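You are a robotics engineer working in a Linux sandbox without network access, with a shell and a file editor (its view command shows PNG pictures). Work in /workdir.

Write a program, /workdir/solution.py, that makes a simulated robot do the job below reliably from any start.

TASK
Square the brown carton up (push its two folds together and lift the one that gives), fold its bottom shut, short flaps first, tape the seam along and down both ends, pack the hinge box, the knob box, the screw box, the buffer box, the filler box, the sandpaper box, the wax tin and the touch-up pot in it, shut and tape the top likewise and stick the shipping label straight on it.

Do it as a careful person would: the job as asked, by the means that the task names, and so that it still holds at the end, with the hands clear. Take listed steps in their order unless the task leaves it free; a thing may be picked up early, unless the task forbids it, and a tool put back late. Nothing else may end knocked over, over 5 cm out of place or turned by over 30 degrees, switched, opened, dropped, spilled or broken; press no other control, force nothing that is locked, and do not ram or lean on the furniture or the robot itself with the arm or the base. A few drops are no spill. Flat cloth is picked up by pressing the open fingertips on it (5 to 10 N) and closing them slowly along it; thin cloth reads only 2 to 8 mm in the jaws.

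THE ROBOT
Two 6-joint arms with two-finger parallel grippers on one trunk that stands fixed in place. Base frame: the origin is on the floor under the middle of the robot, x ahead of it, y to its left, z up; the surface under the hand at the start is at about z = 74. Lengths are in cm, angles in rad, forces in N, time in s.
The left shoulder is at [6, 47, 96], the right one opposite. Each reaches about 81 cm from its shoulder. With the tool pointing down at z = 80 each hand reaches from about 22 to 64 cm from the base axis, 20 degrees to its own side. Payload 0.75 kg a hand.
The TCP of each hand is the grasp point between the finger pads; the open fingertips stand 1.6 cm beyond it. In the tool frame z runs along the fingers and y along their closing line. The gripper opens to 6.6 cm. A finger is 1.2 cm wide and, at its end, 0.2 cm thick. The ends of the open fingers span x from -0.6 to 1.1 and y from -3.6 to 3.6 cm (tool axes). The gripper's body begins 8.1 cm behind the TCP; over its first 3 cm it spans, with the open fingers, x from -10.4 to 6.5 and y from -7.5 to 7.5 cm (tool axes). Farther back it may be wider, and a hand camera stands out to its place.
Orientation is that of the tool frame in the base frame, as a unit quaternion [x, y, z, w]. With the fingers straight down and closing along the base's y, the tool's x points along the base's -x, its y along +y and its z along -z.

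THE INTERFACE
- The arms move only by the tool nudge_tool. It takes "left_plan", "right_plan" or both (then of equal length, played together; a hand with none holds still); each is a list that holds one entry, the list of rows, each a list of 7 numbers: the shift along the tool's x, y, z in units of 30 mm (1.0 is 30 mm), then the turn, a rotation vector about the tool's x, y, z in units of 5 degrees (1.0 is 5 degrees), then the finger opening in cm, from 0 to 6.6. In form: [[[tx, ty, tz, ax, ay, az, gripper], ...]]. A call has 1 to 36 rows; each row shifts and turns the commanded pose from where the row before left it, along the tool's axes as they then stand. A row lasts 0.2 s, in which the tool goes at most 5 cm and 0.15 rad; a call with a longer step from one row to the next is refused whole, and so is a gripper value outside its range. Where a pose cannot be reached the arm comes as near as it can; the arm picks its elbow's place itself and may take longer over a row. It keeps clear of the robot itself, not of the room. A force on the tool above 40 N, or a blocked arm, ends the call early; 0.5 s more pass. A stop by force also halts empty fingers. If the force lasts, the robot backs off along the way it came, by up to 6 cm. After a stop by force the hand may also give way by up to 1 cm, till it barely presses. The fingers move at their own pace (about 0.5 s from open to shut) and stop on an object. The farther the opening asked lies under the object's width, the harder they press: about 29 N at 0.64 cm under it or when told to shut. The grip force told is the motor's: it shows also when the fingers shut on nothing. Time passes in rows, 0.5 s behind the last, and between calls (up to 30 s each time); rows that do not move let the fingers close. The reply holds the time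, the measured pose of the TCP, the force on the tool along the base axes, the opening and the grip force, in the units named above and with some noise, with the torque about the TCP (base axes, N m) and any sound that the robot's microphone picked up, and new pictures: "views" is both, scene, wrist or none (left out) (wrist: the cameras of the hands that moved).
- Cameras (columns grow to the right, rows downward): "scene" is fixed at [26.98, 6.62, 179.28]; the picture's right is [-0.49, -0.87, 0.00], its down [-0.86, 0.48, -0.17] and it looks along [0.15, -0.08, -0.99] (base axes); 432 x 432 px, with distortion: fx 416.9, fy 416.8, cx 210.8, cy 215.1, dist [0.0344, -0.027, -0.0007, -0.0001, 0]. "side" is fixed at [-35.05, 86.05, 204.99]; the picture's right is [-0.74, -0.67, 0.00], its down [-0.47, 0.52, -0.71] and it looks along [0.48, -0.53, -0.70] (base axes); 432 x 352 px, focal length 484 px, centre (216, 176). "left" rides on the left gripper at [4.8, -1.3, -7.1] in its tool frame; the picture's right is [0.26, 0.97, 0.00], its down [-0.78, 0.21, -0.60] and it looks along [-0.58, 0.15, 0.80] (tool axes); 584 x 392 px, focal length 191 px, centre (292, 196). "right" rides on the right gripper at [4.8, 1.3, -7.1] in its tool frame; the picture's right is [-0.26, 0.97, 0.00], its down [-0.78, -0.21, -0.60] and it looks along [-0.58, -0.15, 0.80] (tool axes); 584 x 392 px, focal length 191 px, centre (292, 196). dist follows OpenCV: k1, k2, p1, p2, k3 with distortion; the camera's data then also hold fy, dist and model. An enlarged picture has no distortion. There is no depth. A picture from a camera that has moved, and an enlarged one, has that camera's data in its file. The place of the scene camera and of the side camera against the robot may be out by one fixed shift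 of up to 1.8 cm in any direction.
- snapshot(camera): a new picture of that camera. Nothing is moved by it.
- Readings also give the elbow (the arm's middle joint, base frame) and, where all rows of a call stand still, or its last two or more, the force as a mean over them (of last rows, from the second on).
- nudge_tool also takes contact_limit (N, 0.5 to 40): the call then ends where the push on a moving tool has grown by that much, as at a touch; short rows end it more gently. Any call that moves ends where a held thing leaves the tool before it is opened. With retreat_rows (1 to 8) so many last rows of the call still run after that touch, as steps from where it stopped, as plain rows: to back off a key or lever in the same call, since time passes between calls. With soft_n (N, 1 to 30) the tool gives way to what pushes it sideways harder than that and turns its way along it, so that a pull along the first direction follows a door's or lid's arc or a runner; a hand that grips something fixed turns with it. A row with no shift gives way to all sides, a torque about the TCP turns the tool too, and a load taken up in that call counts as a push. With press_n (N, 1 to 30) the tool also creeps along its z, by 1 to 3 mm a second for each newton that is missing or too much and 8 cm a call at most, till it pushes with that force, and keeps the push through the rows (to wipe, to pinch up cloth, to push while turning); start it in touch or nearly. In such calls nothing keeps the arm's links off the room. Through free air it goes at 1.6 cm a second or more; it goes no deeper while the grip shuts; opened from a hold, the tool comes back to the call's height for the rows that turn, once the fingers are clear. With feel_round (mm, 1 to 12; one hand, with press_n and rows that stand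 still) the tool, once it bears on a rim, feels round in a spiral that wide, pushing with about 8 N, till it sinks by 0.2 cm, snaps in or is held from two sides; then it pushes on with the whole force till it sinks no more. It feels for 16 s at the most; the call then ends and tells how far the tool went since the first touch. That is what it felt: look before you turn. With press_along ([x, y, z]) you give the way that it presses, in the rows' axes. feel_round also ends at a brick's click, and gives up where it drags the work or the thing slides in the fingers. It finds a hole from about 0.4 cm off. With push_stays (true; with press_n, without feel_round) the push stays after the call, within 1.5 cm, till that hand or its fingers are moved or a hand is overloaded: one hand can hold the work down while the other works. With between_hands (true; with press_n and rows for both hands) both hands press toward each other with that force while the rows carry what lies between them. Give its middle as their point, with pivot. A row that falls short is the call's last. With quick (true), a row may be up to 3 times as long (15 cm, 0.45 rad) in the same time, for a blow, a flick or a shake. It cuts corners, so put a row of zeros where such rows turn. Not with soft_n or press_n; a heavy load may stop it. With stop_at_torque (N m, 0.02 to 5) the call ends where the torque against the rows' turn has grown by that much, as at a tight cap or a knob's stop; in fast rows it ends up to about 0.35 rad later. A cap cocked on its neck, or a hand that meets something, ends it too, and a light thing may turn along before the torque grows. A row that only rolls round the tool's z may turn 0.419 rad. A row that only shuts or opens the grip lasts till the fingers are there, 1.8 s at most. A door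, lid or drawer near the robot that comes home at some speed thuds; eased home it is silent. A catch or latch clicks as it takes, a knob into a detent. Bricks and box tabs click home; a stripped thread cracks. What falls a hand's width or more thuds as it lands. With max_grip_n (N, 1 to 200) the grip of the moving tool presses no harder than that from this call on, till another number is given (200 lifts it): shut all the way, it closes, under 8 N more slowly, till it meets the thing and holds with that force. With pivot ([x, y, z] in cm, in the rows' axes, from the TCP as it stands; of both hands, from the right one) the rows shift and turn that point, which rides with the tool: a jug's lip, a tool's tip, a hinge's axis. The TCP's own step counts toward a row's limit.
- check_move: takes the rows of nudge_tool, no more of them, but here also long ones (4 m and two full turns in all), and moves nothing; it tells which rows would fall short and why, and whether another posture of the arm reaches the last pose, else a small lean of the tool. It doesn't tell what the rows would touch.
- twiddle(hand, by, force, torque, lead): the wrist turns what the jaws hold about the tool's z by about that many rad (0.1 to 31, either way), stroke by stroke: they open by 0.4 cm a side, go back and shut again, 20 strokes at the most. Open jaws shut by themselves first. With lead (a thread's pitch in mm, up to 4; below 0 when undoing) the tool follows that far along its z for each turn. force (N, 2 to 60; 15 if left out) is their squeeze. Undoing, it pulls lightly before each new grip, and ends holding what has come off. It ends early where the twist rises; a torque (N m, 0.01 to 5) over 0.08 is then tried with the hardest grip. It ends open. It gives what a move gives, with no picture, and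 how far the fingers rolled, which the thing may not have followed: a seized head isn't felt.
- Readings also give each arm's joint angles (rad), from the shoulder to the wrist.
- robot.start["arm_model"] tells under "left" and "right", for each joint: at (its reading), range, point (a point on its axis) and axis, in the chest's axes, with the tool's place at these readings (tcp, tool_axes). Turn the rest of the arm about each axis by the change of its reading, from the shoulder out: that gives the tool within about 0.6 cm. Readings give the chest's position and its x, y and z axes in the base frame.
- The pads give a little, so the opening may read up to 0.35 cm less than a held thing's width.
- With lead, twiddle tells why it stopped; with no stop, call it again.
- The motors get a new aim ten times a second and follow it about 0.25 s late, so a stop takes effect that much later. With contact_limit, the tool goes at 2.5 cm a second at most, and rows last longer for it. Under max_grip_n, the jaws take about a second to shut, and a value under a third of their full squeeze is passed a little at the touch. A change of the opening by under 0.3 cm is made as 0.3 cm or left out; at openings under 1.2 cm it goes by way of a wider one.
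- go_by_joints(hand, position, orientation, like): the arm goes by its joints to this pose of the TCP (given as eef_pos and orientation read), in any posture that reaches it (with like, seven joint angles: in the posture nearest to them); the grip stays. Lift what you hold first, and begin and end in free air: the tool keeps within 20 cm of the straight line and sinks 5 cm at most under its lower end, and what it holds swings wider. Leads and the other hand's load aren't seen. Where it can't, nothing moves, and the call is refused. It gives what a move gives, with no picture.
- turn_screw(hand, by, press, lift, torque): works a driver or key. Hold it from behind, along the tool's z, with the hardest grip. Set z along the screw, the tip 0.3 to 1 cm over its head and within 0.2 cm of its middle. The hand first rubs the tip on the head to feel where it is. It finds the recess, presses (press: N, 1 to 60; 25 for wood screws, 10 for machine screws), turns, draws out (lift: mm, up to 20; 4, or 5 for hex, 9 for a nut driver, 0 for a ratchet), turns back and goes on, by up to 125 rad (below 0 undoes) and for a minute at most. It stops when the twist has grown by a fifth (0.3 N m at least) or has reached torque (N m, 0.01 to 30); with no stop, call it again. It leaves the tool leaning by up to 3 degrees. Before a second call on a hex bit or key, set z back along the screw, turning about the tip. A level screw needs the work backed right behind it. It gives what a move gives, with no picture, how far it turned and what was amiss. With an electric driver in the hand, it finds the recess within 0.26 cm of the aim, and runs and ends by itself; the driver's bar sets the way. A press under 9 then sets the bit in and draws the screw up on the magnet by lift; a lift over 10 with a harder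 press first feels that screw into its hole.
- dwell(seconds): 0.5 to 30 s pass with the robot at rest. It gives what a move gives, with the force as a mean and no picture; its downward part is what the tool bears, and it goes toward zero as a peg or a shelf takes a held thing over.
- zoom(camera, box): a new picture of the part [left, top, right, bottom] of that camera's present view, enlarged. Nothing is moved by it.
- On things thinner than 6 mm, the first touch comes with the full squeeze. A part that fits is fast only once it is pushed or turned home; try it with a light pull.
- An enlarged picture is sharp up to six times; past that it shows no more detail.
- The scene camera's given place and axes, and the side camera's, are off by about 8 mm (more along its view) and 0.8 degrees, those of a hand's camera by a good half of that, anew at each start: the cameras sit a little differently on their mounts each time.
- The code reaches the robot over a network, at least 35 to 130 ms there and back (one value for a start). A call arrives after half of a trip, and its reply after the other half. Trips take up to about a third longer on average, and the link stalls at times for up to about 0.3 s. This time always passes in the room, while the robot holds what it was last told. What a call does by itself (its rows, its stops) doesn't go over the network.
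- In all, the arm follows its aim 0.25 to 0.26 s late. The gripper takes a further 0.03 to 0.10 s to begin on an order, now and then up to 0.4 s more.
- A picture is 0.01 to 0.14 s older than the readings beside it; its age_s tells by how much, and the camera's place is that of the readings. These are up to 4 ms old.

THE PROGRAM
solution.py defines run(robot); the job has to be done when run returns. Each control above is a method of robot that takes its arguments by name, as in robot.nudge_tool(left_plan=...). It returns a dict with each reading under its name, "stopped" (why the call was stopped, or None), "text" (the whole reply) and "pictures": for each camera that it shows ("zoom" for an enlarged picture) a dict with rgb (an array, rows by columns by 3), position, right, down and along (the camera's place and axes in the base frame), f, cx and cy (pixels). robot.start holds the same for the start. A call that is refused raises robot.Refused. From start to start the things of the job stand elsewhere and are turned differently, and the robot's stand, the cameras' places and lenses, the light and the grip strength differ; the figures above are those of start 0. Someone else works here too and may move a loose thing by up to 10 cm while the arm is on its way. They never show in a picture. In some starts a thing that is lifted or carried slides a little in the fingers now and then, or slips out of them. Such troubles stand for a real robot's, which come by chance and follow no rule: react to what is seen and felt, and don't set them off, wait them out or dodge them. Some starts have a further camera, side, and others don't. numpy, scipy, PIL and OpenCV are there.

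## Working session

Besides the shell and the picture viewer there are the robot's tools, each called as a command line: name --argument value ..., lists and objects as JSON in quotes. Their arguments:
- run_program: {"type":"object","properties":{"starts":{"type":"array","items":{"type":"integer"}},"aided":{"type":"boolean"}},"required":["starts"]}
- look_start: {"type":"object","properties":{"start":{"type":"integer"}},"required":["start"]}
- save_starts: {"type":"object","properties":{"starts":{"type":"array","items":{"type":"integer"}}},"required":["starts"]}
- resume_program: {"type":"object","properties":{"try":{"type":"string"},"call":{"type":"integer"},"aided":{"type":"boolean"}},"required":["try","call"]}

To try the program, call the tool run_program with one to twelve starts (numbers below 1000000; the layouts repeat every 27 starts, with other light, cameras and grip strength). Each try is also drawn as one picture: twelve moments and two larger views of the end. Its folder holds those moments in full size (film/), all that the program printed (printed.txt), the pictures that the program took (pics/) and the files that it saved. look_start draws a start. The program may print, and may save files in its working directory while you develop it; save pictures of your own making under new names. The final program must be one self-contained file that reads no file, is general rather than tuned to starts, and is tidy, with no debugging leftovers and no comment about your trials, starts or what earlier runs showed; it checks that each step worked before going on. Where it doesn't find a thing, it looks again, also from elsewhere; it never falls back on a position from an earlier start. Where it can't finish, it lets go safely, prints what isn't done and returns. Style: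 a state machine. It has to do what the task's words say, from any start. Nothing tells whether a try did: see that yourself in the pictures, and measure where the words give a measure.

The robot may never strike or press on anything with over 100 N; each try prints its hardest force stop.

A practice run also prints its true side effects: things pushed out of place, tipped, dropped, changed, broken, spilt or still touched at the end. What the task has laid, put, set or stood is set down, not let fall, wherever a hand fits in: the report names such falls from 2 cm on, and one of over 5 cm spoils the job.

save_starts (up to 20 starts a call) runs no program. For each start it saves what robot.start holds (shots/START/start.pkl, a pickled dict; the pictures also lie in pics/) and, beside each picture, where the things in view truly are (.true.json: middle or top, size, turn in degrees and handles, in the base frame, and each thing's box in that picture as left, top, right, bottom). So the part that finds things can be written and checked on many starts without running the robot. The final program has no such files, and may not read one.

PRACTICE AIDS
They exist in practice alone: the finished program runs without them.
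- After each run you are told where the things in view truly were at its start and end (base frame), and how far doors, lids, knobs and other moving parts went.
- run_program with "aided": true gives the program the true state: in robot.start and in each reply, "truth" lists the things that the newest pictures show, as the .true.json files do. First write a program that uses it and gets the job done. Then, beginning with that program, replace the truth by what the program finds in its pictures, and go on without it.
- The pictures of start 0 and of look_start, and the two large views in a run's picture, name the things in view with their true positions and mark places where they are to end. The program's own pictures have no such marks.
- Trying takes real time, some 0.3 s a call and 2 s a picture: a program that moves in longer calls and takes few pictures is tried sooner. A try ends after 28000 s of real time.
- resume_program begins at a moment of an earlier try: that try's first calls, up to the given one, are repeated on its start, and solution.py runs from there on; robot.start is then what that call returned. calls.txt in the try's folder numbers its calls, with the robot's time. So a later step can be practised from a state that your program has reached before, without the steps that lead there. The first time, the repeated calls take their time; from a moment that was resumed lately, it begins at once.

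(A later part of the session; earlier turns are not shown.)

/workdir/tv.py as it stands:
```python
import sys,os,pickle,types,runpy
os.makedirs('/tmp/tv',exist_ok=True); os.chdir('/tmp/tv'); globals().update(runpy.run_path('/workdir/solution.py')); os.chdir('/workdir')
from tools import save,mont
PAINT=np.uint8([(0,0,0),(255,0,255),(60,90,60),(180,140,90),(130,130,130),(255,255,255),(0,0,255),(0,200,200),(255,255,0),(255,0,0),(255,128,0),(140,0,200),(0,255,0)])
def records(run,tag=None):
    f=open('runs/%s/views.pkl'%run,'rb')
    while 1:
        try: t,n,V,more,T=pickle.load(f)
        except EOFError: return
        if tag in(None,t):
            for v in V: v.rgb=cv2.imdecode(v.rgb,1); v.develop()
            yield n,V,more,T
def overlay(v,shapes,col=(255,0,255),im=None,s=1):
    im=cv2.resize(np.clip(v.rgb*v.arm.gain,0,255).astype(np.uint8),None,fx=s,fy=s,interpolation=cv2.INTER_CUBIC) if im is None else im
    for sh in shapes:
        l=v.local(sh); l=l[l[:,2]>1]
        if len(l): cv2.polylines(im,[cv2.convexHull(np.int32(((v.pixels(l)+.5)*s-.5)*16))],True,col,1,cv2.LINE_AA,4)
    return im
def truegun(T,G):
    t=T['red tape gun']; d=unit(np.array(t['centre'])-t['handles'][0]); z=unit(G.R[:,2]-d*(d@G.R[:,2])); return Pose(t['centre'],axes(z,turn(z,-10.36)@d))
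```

```bash
cd /workdir; sed -n 290,540p src/d_plan.py; cat t4.py
```

```text
    def approach(self):
        grasp = self.carton.top @ self.pinch
        return [grasp + self.carton.foot.R @ vec(-4.5, 2.5, 0.4), grasp]

    def tops(self):
        first, last = self.carton.top @ self.MIDDLE + self.lift * EZ, self.goal.top @ self.MIDDLE + 5 * EZ
        return [Pose(first.toward(last, min(1, part * self.early)).p, first.toward(last, part).R) @ self.MIDDLE.inv()
                for part in np.linspace(0, 1, 11)]

    def carry(self):
        return [top @ self.held for top in self.tops()]

    def merit(self, obstacles):
        body = self.carton.top.inv() @ self.carton.points()
        room = min(clearance(top @ body, obstacles) for top in self.tops())
        return min(rate(LEFT, [*self.approach(), *self.carry(), self.goal.top @ self.pinch], 4, obstacles), 2 * soft(room / 2.5))


def plan_standing(carton, work, obstacles):
    def plan(swing, lift, early, yaw):
        return Standing(carton, Carton(BOTTOM_UP, *work.p[:2], yaw), swing, lift, early)

    merit, option = best_of(product((35, 25, 45, 55), (10, 13), (1, 2.5), (45, 35)),
                            lambda *o: plan(*o).merit(obstacles) - abs(o[0] - 35) / 100 - o[1] / 100 - o[2] / 50 + o[3] / 100)
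    return merit, plan(*option)


# ---------------------------------------------------------------- flaps and tape

SHORT_ARC = [(6 * sind(a) - 0.3 * cosd(a), 6 * cosd(a) + 0.2 * sind(a)) for a in range(0, 61, 10)] + \
            [(5.3, 2), (5.3, 1), (5.2, 0), (4.8, -1), (4.3, -2.5), (3.6, -4)]


def short_pusher(carton, hand, inward, up, gap=6.4, squared=0.0):
    """The inner fingertip so far in from this hand's short flap's hinge; the outer finger straddles the wall."""
    side = SIDE[hand]
    hinge = Pose((WIDE, -side * LONG, 0), rz(-carton.shear * (1 - squared))) @ Pose((-WIDE, 0, 0), rz(90 - 90 * side))
    return carton.top @ hinge @ tip_at((2.5, inward - gap / 2, up), ry(-15) @ DOWN)


def long_pusher(top, hand, angle, out=0.0, radius=6.3, shift=(0, 0, 0)):
    """The open fingertips on this hand's long flap."""
    side = -SIDE[hand]
    flap = flap_pose(top @ Pose(4 * EY), 0, side, angle)
    tilt, twist = (45, np.interp(angle, (0, 80), (-28, 0))) if hand == LEFT else (33, 0)
    R = turn(flap.R[:, 0], twist) @ top.R @ rz(90 + 90 * side) @ ry(-tilt) @ DOWN
    return tip_at(flap @ vec(0.5 + out, 0, radius) + top.R @ shift, R)


def seam_holder(top, up):
    """The open left hand, a finger on each long flap."""
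    return top @ tip_at((0, 7, up), end_tool(LEFT, 35))


GUN_GRIP = Pose((-4.1, -1.7, GUN_HIGH - 0.55), DOWN @ rz(180))
GUN_HANGING = Pose((-5.1, -1.7, -1.35), axes((0.735, 0, -0.68), EX))
Stretch = namedtuple("Stretch", "first last normal lengths leans")
NEAR_END = Stretch(vec(0, -13.6, -4.2), vec(0, -13.6, -0.6), -EY, 3, (-20, -20))
SEAM = Stretch(vec(0, -11.4, 1.4), vec(0, 11.5, 1.4), EZ, 12, (-12, -12, -5, 16))
FAR_END = Stretch(vec(0, 13.6, -0.7), vec(0, 13.6, -4.5), EY, 3, (58, 58))


def gun_at(top, point, lean):
    """The gun with its roller at this point of the carton's top frame, its handle leaning toward +y."""
    R = rx(-lean) @ np.c_[-EZ, -EY, -EX]
    return top @ Pose(point - R @ ROLLER, R)


def plan_gun_grip(gun, home, obstacles):
    """The tool's pose in the gun's frame for taking it where it lies and laying it back at `home`."""
    def grip(twist, pitch):
        return Pose(GUN_GRIP.p, ry(-pitch) @ rz(twist) @ GUN_GRIP.R)

    def merit(twist, pitch):
        way = [grip(twist, pitch) + up for up in (vec(0, 0, 0), 5 * EZ, vec(-4, 0, 14))]
        reach = min(rate(RIGHT, [place @ pose for pose in way], 5, obstacles) for place in (gun, home))
        return reach - abs(twist) / 20 - abs(pitch) / 30

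    return grip(*best_of(product((0, -6, 6, -12, 12), (0, -8, 8)), merit)[1])


# ---------------------------------------------------------------- turning over

def squeezers(bottom, out, aslant=0.0, steep=0.0):
    """Both hands on the end walls; `bottom` lies in the taped bottom, z toward the top."""
    poses = {}
    for hand, swing, pitch in ((LEFT, 41 * aslant, 25 * steep - 12 * aslant), (RIGHT, 24 * aslant, 22 * steep)):
        side, lean = SIDE[hand], rx(-SIDE[hand] * pitch) @ rz(swing)
        up = EZ * 2.5 * (1 if pitch >= 0 else -1)
        tip = vec(0, -side * (LONG + out + 0.5 * abs(sind(swing))), 6.4) + up - lean @ up
        poses[hand] = bottom @ tip_at(tip, lean @ axes((0, side, 0), EX))
    return poses


def needed_room(work, packing):
    """Points that the carton and the hands pass just over the bench once the carton stands."""
    outline = patch(-WIDE, WIDE, -LONG, LONG) + 1.5 * EZ
    points = [work.toward(packing, part) @ outline for part in np.linspace(0, 1, 8)]
    points += [pose @ hull(5) for out in (0, 1.8) for pose in squeezers(packing, out, 0, 1).values()]
    points = np.vstack(points)
    return points[points[:, 2] < TABLE + 6]


# ---------------------------------------------------------------- goods

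FLOOR, HOVER = 0.6, 6.0
LONG_ENDS, SHORT_ENDS, ON_TOP = [(3.5, 1), (3.5, -1)], [(-3.5, 1), (-3.5, -1)], (3, 0)
SLOTS = {"filler box": LONG_ENDS, "sandpaper box": LONG_ENDS, "buffer box": [*SHORT_ENDS, ON_TOP],
         "wax tin": [*SHORT_ENDS, ON_TOP], "screw box": [*SHORT_ENDS, ON_TOP], "hinge box": [(3.7, 0)],
         "knob box": [(-3.7, 0.3), (-3.7, -0.3)], "touch-up pot": [(-3.7, 0.3), (-3.7, -0.3)]}
Pick = namedtuple("Pick", "hand pitch yaw lean")


def item_grip(item, pitch, yaw=0.0, lean=0.0):
    """The tool in the item's frame, closing across its width."""
    R = rz(yaw) @ rx(lean) @ ry(-pitch) @ DOWN
    tips = max(0.6 + 2.6 * abs(sind(lean)), item.height - 2.3) + 0.3 * abs(sind(pitch))
    return Pose(EZ * (tips - TIP * R[2, 2]) + R[:, 1] * R[2, 1] * (item.height / 2 - tips - TIP) - 0.25 * R[:, 0], R)


def wide_for(item, spare=2.2):
    return round(min(OPEN, item.width + spare), 1)


def pick_options(item, obstacles):
    """For each hand and pitch, the best way to take the item with its merit, best first."""
    period = 15 if item.round else 90 if item.length < item.width + 0.5 else 180
    found = []
    for hand, pitch in product(SIDE, range(-48, 49, 6)):
        def merit(yaw, off, lean):
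            grasp = item.pose @ item_grip(item, pitch, yaw + off, lean)
            above = [grasp, grasp + 4 * EZ]
            return rate(hand, above, wide_for(item, 2.2 + abs(off) / 20), obstacles, enough=1.2) - abs(off) / 30 - abs(lean) / 15

        value, style = best_of(product(range(0, 360, period), [0] if item.round else (0, -12, 12, -24, 24), [0]), merit)
        if value < 0.8 and not item.round:
            value, style = best_of(product(range(0, 360, period), (0, -12, 12, -24, 24), (0, -9, 9, -17, 17)), merit)
        if value > -0.2:
            found.append((value - abs(pitch) / 80, Pick(hand, pitch, style[0] + style[1], style[2])))
    return sorted(found, reverse=True)


def in_slot(foot, item, place, facing, lean, nod):
    """The held item's frame at its place; it leans so that the hand stays between the flaps."""
    x, y, z = place
    R = ry(-np.sign(x) * lean) @ rz(-90 * facing) @ ry(-nod)
    return foot @ Pose((x, y, z + item.width / 2 * sind(lean) + item.length / 2 * abs(sind(nod))), R)


def way_into(foot, hand, place, release):
    """Tool poses from over the carton's flaps down to the release."""
    over = Pose(foot @ vec(0, place[1] * 0.3, 24), release.R)
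    for _ in range(10):
        if ease(postures(hand, over)[0][0]) < 4:
            over = Pose(over.p, turn(np.cross(EZ, shoulder(hand) - over.p), 4) @ over.R)
    return [over, release + (8.5 - place[2]) * EZ, release]


def plan_packing(item, picks, foot, place, obstacles):
    """The merit, the best of the picks and the way of holding the item at its place (facing, lean, nod)."""
    def merit(pick, facing, lean, nod):
        release = in_slot(foot, item, place, facing, lean, nod) @ item_grip(item, pick.pitch)
        way = [release + (8.5 - place[2]) * part * EZ for part in (0, 0.5, 1)]
        return rate(pick.hand, way, wide_for(item, 1.2), obstacles, enough=0.7) - abs(nod) / 25 - lean / 100

    found = (-np.inf, None, None)
    for taking, pick in picks:
        if taking + 1.85 + min(taking, 1.85) > found[0]:
            placing, style = best_of(product([pick], (1, -1), (15, 19, 23), (0, -8, 8, -14, 14)), merit)
            found = max(found, (taking + placing + min(taking, placing), pick, style[1:]), key=lambda one: one[0])
    return found


def plan_setting_aside(item, busy, clutter, obstacles):
    """The merit, the pick and the held item's frame at a free place, away from the `busy` points."""
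    places = np.mgrid[24:66:1.5, -60:44:1.5, TABLE + 1:TABLE + 2].reshape(3, -1).T
    free = np.min([cKDTree(busy[:, :2]).query(places[:, :2])[0] + 0.5, clutter.margin(places) + 1,
                   *(obstacle.distance(places) for obstacle in obstacles)], axis=0) - np.hypot(item.length, item.width) / 2

    found = (-np.inf, None, None)
    for taking, pick in pick_options(item, obstacles)[:10]:
        stretch = np.linalg.norm((places - shoulder(pick.hand))[:, :2], axis=1)
        liking = 1.5 * np.minimum(free / 2.5, 1) - np.maximum(stretch - 52, 0) / 14 - np.maximum(26 - stretch, 0) / 10
        liking -= np.linalg.norm(places - item.pose.p, axis=1) / 150
        liking[(free < 0.3) | (stretch > 57 + 20 * abs(sind(pick.pitch)))] = -np.inf
        for _ in range(5):
            k = liking.argmax()
            if taking + 2 + min(taking, 2) + liking[k] <= found[0]:
                break
            spot, outward = places[k, :2], heading(places[k] - shoulder(pick.hand))

            def merit(aside):
                release = on_table(*spot, outward + aside) @ item_grip(item, pick.pitch)
                return rate(pick.hand, [release, release + 4 * EZ], wide_for(item), obstacles) - abs(wrap(aside, 180)) / 90

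            placing, (aside,) = best_of(product(range(-180, 180, 30)), merit)
            found = max(found, (taking + placing + min(taking, placing) + liking[k], pick, on_table(*spot, outward + aside)),
                        key=lambda one: one[0])
            liking[np.linalg.norm(places - places[k], axis=1) < 5] = -np.inf
    return found


def plan_dragging(item, obstacles):
    """The merit, the hand and its way that drag the item toward that hand's shoulder under the fingertips."""
    outline = item.pose @ patch(-item.length / 2, item.length / 2, -item.width / 2, item.width / 2) + 1.5 * EZ

    def way(hand, aside, pitch, swing):
        home = heading(shoulder(hand) - item.pose.p)
        first = tip_at(item.pose.p + (item.height - 0.9) * EZ, rz(home + 180 + swing) @ ry(-pitch) @ DOWN)
        return [first + HOVER * EZ, first, first + 8 * rz(home + aside)[:, 0]]

    def merit(hand, aside, pitch, swing):
        poses = way(hand, aside, pitch, swing)
        room = min(clearance(outline + (poses[2].p - poses[1].p) * part, obstacles) + 1.5 - 1.5 * part for part in (0.3, 0.6, 1))
        return rate(hand, poses, 2, obstacles) + 2 * soft(room / 3) - abs(aside) / 90 - pitch / 100 - abs(swing) / 100

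    value, option = best_of(product(SIDE, range(-80, 81, 20), (10, 25, 40, 52), (0, -30, 30)), merit)
    return value, option[0], way(*option)


# ---------------------------------------------------------------- the label

LABEL_WAY = [(15, 6, 1.2), (15, 4.3, 1.2), (17, 3, 0.55), (21, 1.5, 0.1), (25, 0.5, 0)]
LABEL_OFF = [(25, 1.1, -2), (27, 2.5, -3.5), (38, 7, -3.5)]


def label_tool(sheet, swing, pitch, up=0.0, ahead=0.0):
    """The tool that pinches the free end of a label lying at `sheet`."""
    return sheet @ tip_at((1.5 - LABEL_LONG + ahead, 0, up), rz(swing) @ ry(pitch) @ axes(EX, EY))


def label_place(top):
    return top @ Pose((3.8, 0, 0.3), rz(-90))


def plan_label(label, top, obstacles, carton):
    """The merit, and the swing and pitch at which the right hand takes the label."""
    sheet = label + FEEDER_HIGH * EZ

    def merit(swing, pitch):
        pinch = label_tool(sheet, swing, pitch)
        back = sheet.R @ rz(swing) @ -EX
        laying = [label_tool(label_place(top), swing, *step) for step in ((15, 10, 1.2), *LABEL_WAY[::4], *LABEL_OFF)]
        return min(rate(RIGHT, [pinch + 3.5 * back, pinch, pinch + 4 * back + 11 * EZ], 2.5, obstacles + carton, 1, 1.0),
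                   rate(RIGHT, laying, 0, obstacles, 1)) - abs(swing) / 80 - abs(pitch - 15) / 50

    return best_of(product(range(-30, 51, 10), (15, 21, 27)), merit)
from tv import *
import json,glob
np.set_printoptions(precision=1,suppress=True,linewidth=200)
def job(k):
    G=DryJob.survey.__globals__; G['DRY']=str(k)
    class R: start=pickle.load(open('shots/%d/start.pkl'%k,'rb')); Refused=1
    j=DryJob(R()); j.survey(); j.on_bench=[j.gun,j.label]; j.carton=Carton(UPRIGHT,*j.work.p[:2],53,0,90,90,90,90); return j
if __name__=='__main__':
  S=range(-60,81,10); print('      ',np.array(S))
  for k in (11,17,0):
    j=job(k); print(k,j.label.pose.p,j.label.yaw,j.gun.pose.p,j.gun.yaw); sheet=j.label.pose+FEEDER_HIGH*EZ; ob=j.obstacles(j.label,j.carton)+j.label.blocks()[:1]
    for pitch in (15,27,38):
        o=[]
        for swing in S:
            pinch=label_tool(sheet,swing,pitch); back=sheet.R@rz(swing)@-EX
            o.append(rate(RIGHT,[pinch+3.5*back,pinch,pinch+4*back+11*EZ],2.5,ob+j.carton.blocks(),1,1.0))
        print('pick',pitch,np.array(o))
  for yaw in (-90,90,0,180):
   for post in (0,1):
    print('lay',yaw,post,np.array([rate(RIGHT,[label_tool(j.carton.top@Pose((3.8,0,.3),rz(yaw)),sw,*st) for st in ((15,10,1.2),*LABEL_WAY[::4],*LABEL_OFF)],0,ob,post) for sw in S]))
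```

```bash
cd /workdir; cat src/a_base.py
```

```text
"""Square up, tape, pack, seal and label the brown carton. Lengths in cm, base frame."""
import re
from collections import Counter, namedtuple
from functools import lru_cache
from itertools import product

import cv2
import numpy as np
from scipy import ndimage
from scipy.spatial import cKDTree
from scipy.spatial.transform import Rotation

LEFT, RIGHT = "left", "right"
SIDE = {LEFT: -1, RIGHT: 1}
TABLE = 74.0
TIP = 1.6
OPEN = 6.6


class Trouble(Exception):
    """A step that could not be done or did not work."""


class NoWay(Trouble):
    """A pose that the arm cannot get to."""


# ---------------------------------------------------------------- geometry

def vec(*values):
    return np.array(values, float)


EX, EY, EZ = np.eye(3)


def unit(v):
    return np.asarray(v, float) / np.linalg.norm(v)


def turn(axis, degrees):
    return cv2.Rodrigues(unit(axis) * np.radians(degrees))[0]


def rx(degrees):
    c, s = np.cos(np.radians(degrees)), np.sin(np.radians(degrees))
    return np.array([[1, 0, 0], [0, c, -s], [0, s, c]])


def ry(degrees):
    c, s = np.cos(np.radians(degrees)), np.sin(np.radians(degrees))
    return np.array([[c, 0, s], [0, 1, 0], [-s, 0, c]])


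def rz(degrees):
    c, s = np.cos(np.radians(degrees)), np.sin(np.radians(degrees))
    return np.array([[c, -s, 0], [s, c, 0], [0, 0, 1]])


def sind(degrees):
    return np.sin(np.radians(degrees))


def cosd(degrees):
    return np.cos(np.radians(degrees))


def heading(v):
    return np.degrees(np.arctan2(v[1], v[0]))


def wrap(degrees, period=360):
    return (degrees + period / 2) % period - period / 2


def ramp(value, start, end):
    return np.clip((value - start) / (end - start), 0, 1)


def rotvec(R):
    return Rotation.from_matrix(R).as_rotvec()


def from_rotvec(v):
    return cv2.Rodrigues(np.array(v, float))[0]


def axes(z, x):
    """The rotation with this z axis whose x axis is nearest to x."""
    z = unit(z)
    x = unit(np.asarray(x, float) - z * np.dot(x, z))
    return np.c_[x, np.cross(z, x), z]


DOWN = axes(-EZ, -EX)


class Pose:
    def __init__(self, p=(0, 0, 0), R=np.eye(3)):
        self.p, self.R = np.array(p, float), np.array(R, float)

    def __matmul__(self, other):
        if isinstance(other, Pose):
            return Pose(self.p + self.R @ other.p, self.R @ other.R)
        return np.asarray(other, float) @ self.R.T + self.p

    def __add__(self, shift):
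        return Pose(self.p + shift, self.R)

    def inv(self):
        return Pose(-self.R.T @ self.p, self.R.T)

    def ahead(self, cm):
        return self + self.R[:, 2] * cm

    def toward(self, other, part):
        return Pose(self.p + (other.p - self.p) * part, self.R @ from_rotvec(rotvec(self.R.T @ other.R) * part))

    def gap(self, other):
        """Distance in cm and angle in degrees to the other pose."""
        cosine = np.clip((np.trace(self.R.T @ other.R) - 1) / 2, -1, 1)
        return np.linalg.norm(self.p - other.p), np.degrees(np.arccos(cosine))


def tip_at(point, R):
    """The tool pose that has its fingertips at the point."""
    return Pose(point, R).ahead(-TIP)


def on_table(x, y, yaw):
    return Pose((x, y, TABLE), rz(yaw))


# ---------------------------------------------------------------- kinematics (joint angles in degrees)

UPPER_ARM = vec(6, 0, 30)
FOREARM, HAND = 30.0, 20.0
JOINT_LOW = vec(-175, -104, 2, -175, -105, -175)
JOINT_HIGH = vec(109, 70, 178, 175, 126, 175)
FLANGE = np.array([[0, 0, 1], [0, 1, 0], [-1, 0, 0.0]])


def shoulder(hand):
    return vec(6, -47 * SIDE[hand], 96)


def chain(hand, q):
    """Elbow, wrist and tool pose at these joint angles."""
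    s = SIDE[hand]
    upper = rz(s * q[0]) @ ry(q[1])
    fore = upper @ ry(q[2] - 90)
    elbow = shoulder(hand) + upper @ UPPER_ARM
    wrist = elbow + fore[:, 0] * FOREARM
    last = fore @ rx(s * q[3]) @ ry(q[4]) @ rx(s * q[5])
    return elbow, wrist, Pose(wrist + last[:, 0] * HAND, last @ FLANGE)


def forward(hand, q):
    return chain(hand, q)[2]


def postures(hand, pose):
    """Both wrist postures for a tool pose, and how many cm of stretch the arm has to spare."""
    s = SIDE[hand]
    w = pose.p - pose.R[:, 2] * HAND - shoulder(hand)
    d, upper = np.linalg.norm(w), np.linalg.norm(UPPER_ARM)
    bend = np.arctan2(UPPER_ARM[0], UPPER_ARM[2])
    lift = np.arccos(np.clip((upper ** 2 + d * d - FOREARM ** 2) / (2 * upper * d), -1, 1))
    fold = np.arccos(np.clip((d * d - upper ** 2 - FOREARM ** 2) / (2 * upper * FOREARM), -1, 1))
    arm = np.degrees([s * np.arctan2(w[1], w[0]), np.arctan2(np.hypot(w[0], w[1]), w[2]) - lift - bend, fold + bend])
    M = (rz(s * arm[0]) @ ry(arm[1] + arm[2] - 90)).T @ pose.R @ FLANGE.T
    found = [np.r_[arm, np.degrees([s * np.arctan2(f * M[1, 0], -f * M[2, 0]), f * np.arccos(np.clip(M[0, 0], -1, 1)),
                                    s * np.arctan2(f * M[0, 1], f * M[0, 2])])] for f in (1, -1)]
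    return found, upper + FOREARM - d


def inverse(hand, pose, near):
    """The joint angles for a tool pose that continue from `near`."""
    found = [near + wrap(q - near) for q in postures(hand, pose)[0]]
    return min(found, key=lambda q: np.abs(q - near).sum())


def slack(q):
    """Degrees left to the nearest joint limit, the stretched elbow counting as one."""
    return min((q - JOINT_LOW).min(), (JOINT_HIGH - q).min(), q[2] - 28)


def sag_and_friction(hand, q):
    """By how many degrees gravity pulls the joints off their command and friction holds them back."""
    elbow, wrist, tool = chain(hand, q)
    outward = rz(SIDE[hand] * q[0])[:, 0]
    load = (0.5 * elbow + 0.6 * wrist + 0.3 * tool.p - 1.4 * shoulder(hand)) @ outward / 50
    return vec(0, 1.16 * load - 0.4, 0, 0, 0.1, 0), vec(0.15, 0.33 + 0.79 * abs(load), 0.55, 0.3, 0.3, 0.3)


# ---------------------------------------------------------------- motion

class Arm:
    """One arm: its calibration, where it is and what it has been told."""

    def __init__(self, hand, reading):
        self.hand = hand
        self.offsets = np.zeros(6)
        self.play = np.zeros(6)
        self.mount = Pose()
        self.load = None
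        self.gain = np.ones(3)
        self.way = np.zeros(6)
        self.bias = np.zeros(6)
        self.traits = np.tile(vec(0, 1), (6, 1))
        self.doubt = np.tile(np.diag([0.2, 0.3]) ** 2, (6, 1, 1))
        self.read(reading)
        self.grip = min(OPEN, self.opening)
        self.command = self.reported
        self.aim = self.joints.copy()

    def read(self, reading):
        name = self.hand + "_"
        self.joints = np.degrees(np.array(reading[name + "joint angles"])[[0, 1, 3, 4, 5, 6]])
        self.reported = Pose(reading[name + "eef_pos"], Rotation.from_quat(reading[name + "orientation"]).as_matrix())
        self.opening = reading[name + "opening"]
        self.force = np.array(reading[name + "force"])

    @property
    def q(self):
        return self.joints + self.offsets

    @property
    def pose(self):
        """Where the tool truly is."""
        return forward(self.hand, self.q)

    @property
    def goal(self):
        """Where the tool was last sent."""
        return forward(self.hand, self.aim + self.offsets)

    @property
    def tip(self):
        return self.pose.ahead(TIP).p

    def lag(self, q):
        """How far the joints rest from their command, given the way they last moved."""
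        sag, friction = sag_and_friction(self.hand, q)
        return sag + self.traits[:, 0] - self.way * friction * self.traits[:, 1]

    def learn(self):
        """After a move through free air: refines each joint's sag and friction."""
        friction = sag_and_friction(self.hand, self.joints)[1]
        for j, miss in enumerate(self.joints - self.aim + self.bias):
            if abs(self.way[j]) == 1 and abs(miss) < 1.3:
                row = vec(1, -self.way[j] * friction[j])
                gain = self.doubt[j] @ row / (row @ self.doubt[j] @ row + 0.25 ** 2)
                self.traits[j] += gain * miss
                self.doubt[j] += np.diag([0.04, 0.02]) ** 2 - np.outer(gain, row @ self.doubt[j])

    def resting_command(self):
        """The command under which the arm would rest where it is."""
        return forward(self.hand, self.joints - self.lag(self.joints))

    def commands(self, path):
        """Tool commands that lead the joints along a path of true joint angles, in spite of friction."""
        poses = []
        for q in path:
            q = q - self.offsets
            self.way = np.clip(self.way + (q - self.aim) / 0.15, -1, 1)
            self.bias *= np.exp(-np.abs(q - self.aim).max() / 25)
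            self.aim = q
            poses.append(forward(self.hand, q - self.lag(q) - self.bias))
        return poses


class Motion:
    """Moves one or both hands along paths of true tool poses."""

    def __init__(self, robot):
        self.robot = robot
        self.reply = robot.start
        self.heard = Counter()
        self.arms = {hand: Arm(hand, robot.start) for hand in SIDE}

    def take(self, reply):
        self.reply = reply
        self.heard.update(re.findall(r"\w+", " ".join(re.findall(r"heard:(.*)", reply["text"]))))
        for arm in self.arms.values():
            arm.read(reply)
        return reply

    def play(self, commands, **options):
        """Sends tool commands row by row; returns why the robot stopped, or None."""
        rows = {hand: [] for hand in commands}
        ends = {hand: [self.arms[hand].command] for hand in commands}
        for step in zip(*commands.values()):
            gaps = [ends[hand][-1].gap(pose) for hand, pose in zip(commands, step)]
            parts = int(max(max(cm / 4.8, angle / 8.3) for cm, angle in gaps)) + 1
            for hand, pose in zip(commands, step):
                first = ends[hand][-1]
                for k in range(1, parts + 1):
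                    ends[hand].append(first.toward(pose, k / parts))
                    change = ends[hand][-2].inv() @ ends[hand][-1]
                    rows[hand].append([*(change.p / 3), *(np.degrees(rotvec(change.R)) / 5), self.arms[hand].grip])
        count = len(next(iter(rows.values())))
        size = -(-count // -(-count // 36))
        for first in range(0, count, size):
            plans = {hand + "_plan": [np.array(rows[hand][first:first + size]).tolist()] for hand in rows}
            reply = self.take(self.robot.nudge_tool(**plans, **options))
            short = re.search(r".*out of reach.*", reply["text"])
            stopped = reply["stopped"] or short and short.group()
            if stopped:
                self.resume(stopped, {hand: poses[first:first + size + 1] for hand, poses in ends.items()})
                return stopped
        for hand in commands:
            self.arms[hand].command = ends[hand][-1]
        return None

    def resume(self, why, ends):
        """Finds where the commands stand after a stop."""
        row = re.search(r"row (\d+)", why)
        for hand, poses in ends.items():
            arm = self.arms[hand]
            k = min(int(row.group(1)), len(poses) - 1) if row else 0
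            arm.command = arm.reported
            if "out of reach" in why:
                arm.command = arm.resting_command() if hand + " hand out of reach" in self.reply["text"] else poses[k]
            elif row and "row's line" in why:
                way = poses[k].p - poses[k - 1].p
                arm.command = poses[k]
                if np.linalg.norm(way) > 0.02:
                    arm.command = poses[k] + unit(way) * (unit(way) @ (arm.reported.p - poses[k].p))
            arm.aim = arm.joints.copy()

    def trace(self, paths, free=True, **options):
        """Follows paths of true joint angles, one row for each entry; `free` if nothing pushes back."""
        joints = np.stack([np.vstack([self.arms[hand].aim + self.arms[hand].offsets, path])
                           for hand, path in paths.items()])
        parts = np.ceil(np.abs(np.diff(joints, axis=1)).max(axis=(0, 2)) / 11 + 1e-6).astype(int)
        stopped = self.play({hand: self.arms[hand].commands(
            [q for a, b, n in zip(path, path[1:], parts) for q in np.linspace(a, b, n + 1)[1:]])
            for hand, path in zip(paths, joints)}, **options)
        if free and not stopped:
            for hand in paths:
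                self.arms[hand].learn()
        return stopped

    def move(self, speed=3.0, spin=7.0, **options):
        """Goes straight through the tool poses given as left= and right=, at `speed` cm a row."""
        legs = {hand: options.pop(hand) for hand in SIDE if hand in options}
        legs = {hand: [self.arms[hand].goal] + ([way] if isinstance(way, Pose) else list(way))
                for hand, way in legs.items()}
        paths = {hand: [self.arms[hand].aim + self.arms[hand].offsets] for hand in legs}
        for k in range(max(map(len, legs.values())) - 1):
            pairs = {hand: (way[min(k, len(way) - 1)], way[min(k + 1, len(way) - 1)]) for hand, way in legs.items()}
            gaps = [a.gap(b) for a, b in pairs.values()]
            count = max(1, int(np.ceil(max(max(cm / speed, angle / spin) for cm, angle in gaps) - 1e-3)))
            for hand, (a, b) in pairs.items():
                for i in range(1, count + 1):
                    paths[hand].append(inverse(hand, a.toward(b, i / count), paths[hand][-1]))
        return self.trace({hand: path[1:] for hand, path in paths.items()}, **options)

    def swing(self, **options):
        """Goes by the joints to the true joint angles given as left= and right=."""
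        goals = {hand: options.pop(hand) for hand in SIDE if hand in options}
        starts = {hand: self.arms[hand].aim + self.arms[hand].offsets for hand in goals}
        count = max(int(np.max(np.abs(goals[hand] - starts[hand]) / vec(4, 4, 5, 7, 7, 8))) + 1 for hand in goals)
        return self.trace({hand: np.linspace(starts[hand], goals[hand], count + 1)[1:] for hand in goals}, **options)

    def settle(self, *hands, within=0.25, tries=3):
        """In free air: takes out what is left between each tool and its goal."""
        for _ in range(tries):
            commands = {}
            for hand in hands:
                arm = self.arms[hand]
                cm, angle = arm.pose.gap(arm.goal)
                error = arm.joints - arm.aim
                if cm > 1.5 or angle > 3:
                    arm.command = arm.resting_command()
                    arm.bias = np.zeros(6)
                elif cm > within or angle > 5 * within:
                    arm.bias = np.clip(arm.bias + 0.8 * error, -2, 2)
                else:
                    continue
                arm.way = np.where(np.abs(error) > 0.3, -0.8 * np.sign(error), arm.way)
                commands[hand] = arm.commands([arm.aim + arm.offsets] * 2)
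            if not commands:
                return
            self.play(commands)

    def jaws(self, rows=3, **options):
        """Sets the finger openings given as left= and right=."""
        hands = [hand for hand in SIDE if hand in options]
        for hand in hands:
            self.arms[hand].grip = options.pop(hand)
        return self.play({hand: [self.arms[hand].command] * rows for hand in hands}, **options)
```

```bash
cd /workdir; cat src/b_shapes.py; cat dr.sh st.sh lg.sh mk.sh
```

```text
# ---------------------------------------------------------------- shapes

LONG, WIDE, HIGH, FLAP = 12.15, 8.65, 5.05, 8.5
LABEL_LONG, LABEL_WIDE, FEEDER_HIGH = 5.7, 3.8, 7.5


class Block:
    """An upright or tilted box, for keeping clear of it."""

    def __init__(self, name, pose, half):
        self.name, self.pose, self.half = name, pose, np.array(half, float)
        self.low, self.high = pose.p - abs(pose.R) @ self.half, pose.p + abs(pose.R) @ self.half

    @classmethod
    def around(cls, name, pose, points):
        low, high = points.min(axis=0), points.max(axis=0)
        return cls(name, pose @ Pose((low + high) / 2), (high - low) / 2)

    def distance(self, points):
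        out = self.excess((points - self.pose.p) @ self.pose.R)
        return np.linalg.norm(np.maximum(out, 0), axis=-1) + np.minimum(out.max(axis=-1), 0)

    def excess(self, local):
        return np.abs(local) - self.half


class Cylinder(Block):
    def excess(self, local):
        return np.stack([np.hypot(local[..., 0], local[..., 1]), np.abs(local[..., 2])], axis=-1) - self.half[[0, 2]]


def lofted(*sections):
    """Points on the skin of a body given by cross-sections (z, x low, x high, y low, y high)."""
    sections = np.array(sections, float)
    points = []
    for a, b in zip(sections, sections[1:]):
        for z, x0, x1, y0, y1 in np.linspace(a, b, int(np.abs(b - a).max() / 1.2) + 2):
            points += [(x, y, z) for x in np.linspace(x0, x1, int((x1 - x0) / 1.3) + 2)
                       for y in np.linspace(y0, y1, int((y1 - y0) / 1.3) + 2)
                       if x in (x0, x1) or y in (y0, y1) or z == sections[0, 0]]
    return np.unique(np.round(points, 2), axis=0)


FINGER = lofted((TIP, -0.4, 0.9, 0, 0.15), (-4, -2.4, 2.6, 0.45, 2.4), (-5.5, -2.9, 2.9, 0.55, 2.6), (-7.5, -2, 2, 0.7, 2.6))
BODY = {"rail": lofted((-7.5, -2, 2, -7.6, 7.6), (-10.3, -2.4, 2.4, -7.6, 7.6)),
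        "wrist": lofted((-8.8, -3.9, 3.2, -2.2, 2.2), (-13.6, -3.9, 3, -2.5, 2.5), (-22, -3, 3, -3, 3)),
        "housing": lofted((-9.7, -10.4, -10, -2.3, 2.3), (-11.4, -11.4, -4, -2.3, 2.3),
                          (-12.3, -11.8, -4, -2.3, 2.3), (-14.2, -8.2, -4, -2.3, 2.3)),
        "camera": lofted((-7, 3, 6.1, -2.4, 2.4), (-9.2, 3, 6.1, -2.4, 2.4))}


def fingers(opening):
    one = FINGER + EY * opening / 2
    return np.vstack([one, one * vec(1, -1, 1)])


@lru_cache
def hull(opening):
    """Points on the whole hand."""
    return np.vstack([fingers(opening), *BODY.values()])


def corners(low, high):
    return np.array([(x, y, z) for x in (low[0], high[0]) for y in (low[1], high[1]) for z in (low[2], high[2])], float)


def patch(x0, x1, y0, y1):
    """Points that cover a level rectangle."""
    return np.array([(x, y, 0) for x in np.linspace(x0, x1, int((x1 - x0) / 1.5) + 2)
                     for y in np.linspace(y0, y1, int((y1 - y0) / 1.5) + 2)])


def drum(centre, radius, low, high):
    return np.array([centre + radius * rz(a)[:, 0] + z * EZ for a in range(0, 360, 20) for z in (low, high)])


def flap_pose(top, end, side, degrees):
    """Frame on the hinge of the flap at an end or a side (-1 or 1): z along the flap, x out of its outer face."""
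    hinge = Pose(vec(side * WIDE, end * LONG, 0.3 * abs(side)), rz(heading((side, end))))
    return top @ hinge @ Pose(R=ry(-degrees))


LYING, BOTTOM_UP, UPRIGHT = "lying", "bottom up", "upright"


class Carton:
    """The opened carton. `top` lies in the mouth that is worked on, z out of it, y along the seam, square to
    the long wall at +x. `flaps` are the angles at that mouth: the short ones at -y and +y, the long at -x and +x."""

    def __init__(self, stance, x, y, yaw, shear=0.0, *flaps):
        self.stance, self.shear, self.flaps = stance, shear, tuple(flaps or (0, 0, 0, 0))
        self.values = vec(x, y, yaw, shear, *self.flaps)
        self.depth = 2 * HIGH + FLAP * (stance != UPRIGHT)
        self.foot = on_table(x, y, yaw)
        self.top = self.foot + EZ * (self.depth + 0.1 * (stance == UPRIGHT))
        if stance == LYING:
            self.top = self.foot @ Pose((-HIGH, 0, WIDE * (2 * cosd(shear) - 1)), ry(-90))

    def folded(self, *flaps):
        return Carton(self.stance, *self.values[:4], *flaps)

    def sheared(self, shear, turned=0):
        """The carton lying on the same spot, sheared so and turned by so much."""
        x, y, _ = self.foot @ vec(0, 2 * WIDE * (sind(self.shear) - sind(shear)), 0)
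        return Carton(LYING, x, y, self.values[2] + turned, shear)

    def around(self):
        """Like cartons, shifted and turned about this one."""
        return [self] + [Carton(self.stance, *(self.values + np.r_[x, y, yaw, np.zeros(5)]))
                         for x, y in ((0, 0), (7, 0), (0, 7), (-7, 0), (0, -7)) for yaw in (-25, 25)]

    def panels(self):
        """The corners of the four walls and the four flaps."""
        back = np.array([(WIDE, -LONG, 0), (WIDE, LONG, 0)])
        front = back + 2 * WIDE * vec(-cosd(self.shear), sind(self.shear), 0)
        edges = np.array([(front[0], back[0]), (back[1], front[1]), (front[1], front[0]), back])
        along = edges[:, 1] - edges[:, 0]
        inward = np.cross(EZ, along) / np.linalg.norm(along, axis=1, keepdims=True)
        angles = np.array(self.flaps)[:, None]
        hinges = edges + 0.3 * EZ * vec(0, 0, 1, 1)[:, None, None]
        tips = hinges + FLAP * (inward * sind(angles) + EZ * cosd(angles))[:, None]
        walls = np.concatenate([edges, edges - EZ * self.depth], axis=1)
        return self.top @ np.concatenate([walls, np.concatenate([hinges, tips], axis=1)])

    def shapes(self):
        panels = self.panels()
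        return [*panels, *([panels[:2, 2:].reshape(-1, 3)] if self.stance == UPRIGHT else [])]

    def blocks(self):
        return [Block("carton", Pose((b + c) / 2, axes(c - a, b - a)),
                      (np.linalg.norm(b - a) / 2, 0.15, np.linalg.norm(c - a) / 2)) for a, b, c, _ in self.panels()]

    def points(self):
        u, v = np.mgrid[0:1:9j, 0:1:7j].reshape(2, -1, 1)
        return np.vstack([a + u * (b - a) + v * (c - a) for a, b, c, _ in self.panels()])


ROLLER = vec(14.1, -5.15, 0)
ROLL, ROLL_RADIUS = vec(3.85, 0.7, 0), 5.3
GUN_HIGH = 2.9
GUN = np.vstack([drum(ROLL, ROLL_RADIUS, -2.9, 2.5), drum(ROLL, ROLL_RADIUS, -1, 1), drum(ROLLER, 1.2, -2.6, 2.6),
                 [vec(x, -1.7 + y, z) for x in np.arange(-15, -1.5, 1.2) for y in (-1.1, 1.1) for z in (-1.7, 1.7)]])
#!/bin/bash
# dr.sh starts : dry runs, warnings grouped
python3 dry.py $1; cd /tmp/dry; L=$( [ $1 = all ] && seq 0 26 || echo $1 | tr , ' ')
for k in $L; do grep -E '^FAIL|^TROUBLE' $k/log.txt | cut -c1-140 | sed "s/^/$k /"; grep WARN $k/log.txt | sed -E 's/ at [0-9]+\/[0-9]+//g; s/ q=\[[^]]*\]//g; s/ -?[0-9.]+(;|$)/\1/g; s/ +WARN //' | sort -u | sed "s/$/@$k/"; done | awk -F@ 'NF==1{print;next}{a[$1]=a[$1]" "$2}END{for(k in a)print k":"a[k]}' | sort | cut -c1-170
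#!/bin/bash
# st.sh runprefix : one-line-ish summary of each start
for d in runs/$1*_start*; do echo "== $d"; grep -E "^STATE|^TROUBLE|^FAIL|^END|NOTE|CARTON|GUN|STOWED|SEARCH|WARN|ROUTE${2:+|$2}" $d/log.txt | sed 's/np.float64//g; s/ (the readings are.*//' | awk '/^STATE/{printf "%s%s@%s",(p?" ":""),$2,$3;p=1;next}{if(p)print "";p=0;print}END{if(p)print ""}' | cut -c1-${3:-210}; done
#!/bin/bash
# lg.sh runprefix start from-pattern
f=$(ls -d runs/$1*_start$2 | tail -1)/log.txt
awk "/${3:-STATE}/{f=1} f" $f | grep -v "^END" | cut -c1-${4:-190} | head -${5:-60}
#!/bin/bash
cat src/[a-e]_*.py src/dev.py "$@" > solution.py; python3 -m py_compile solution.py
```

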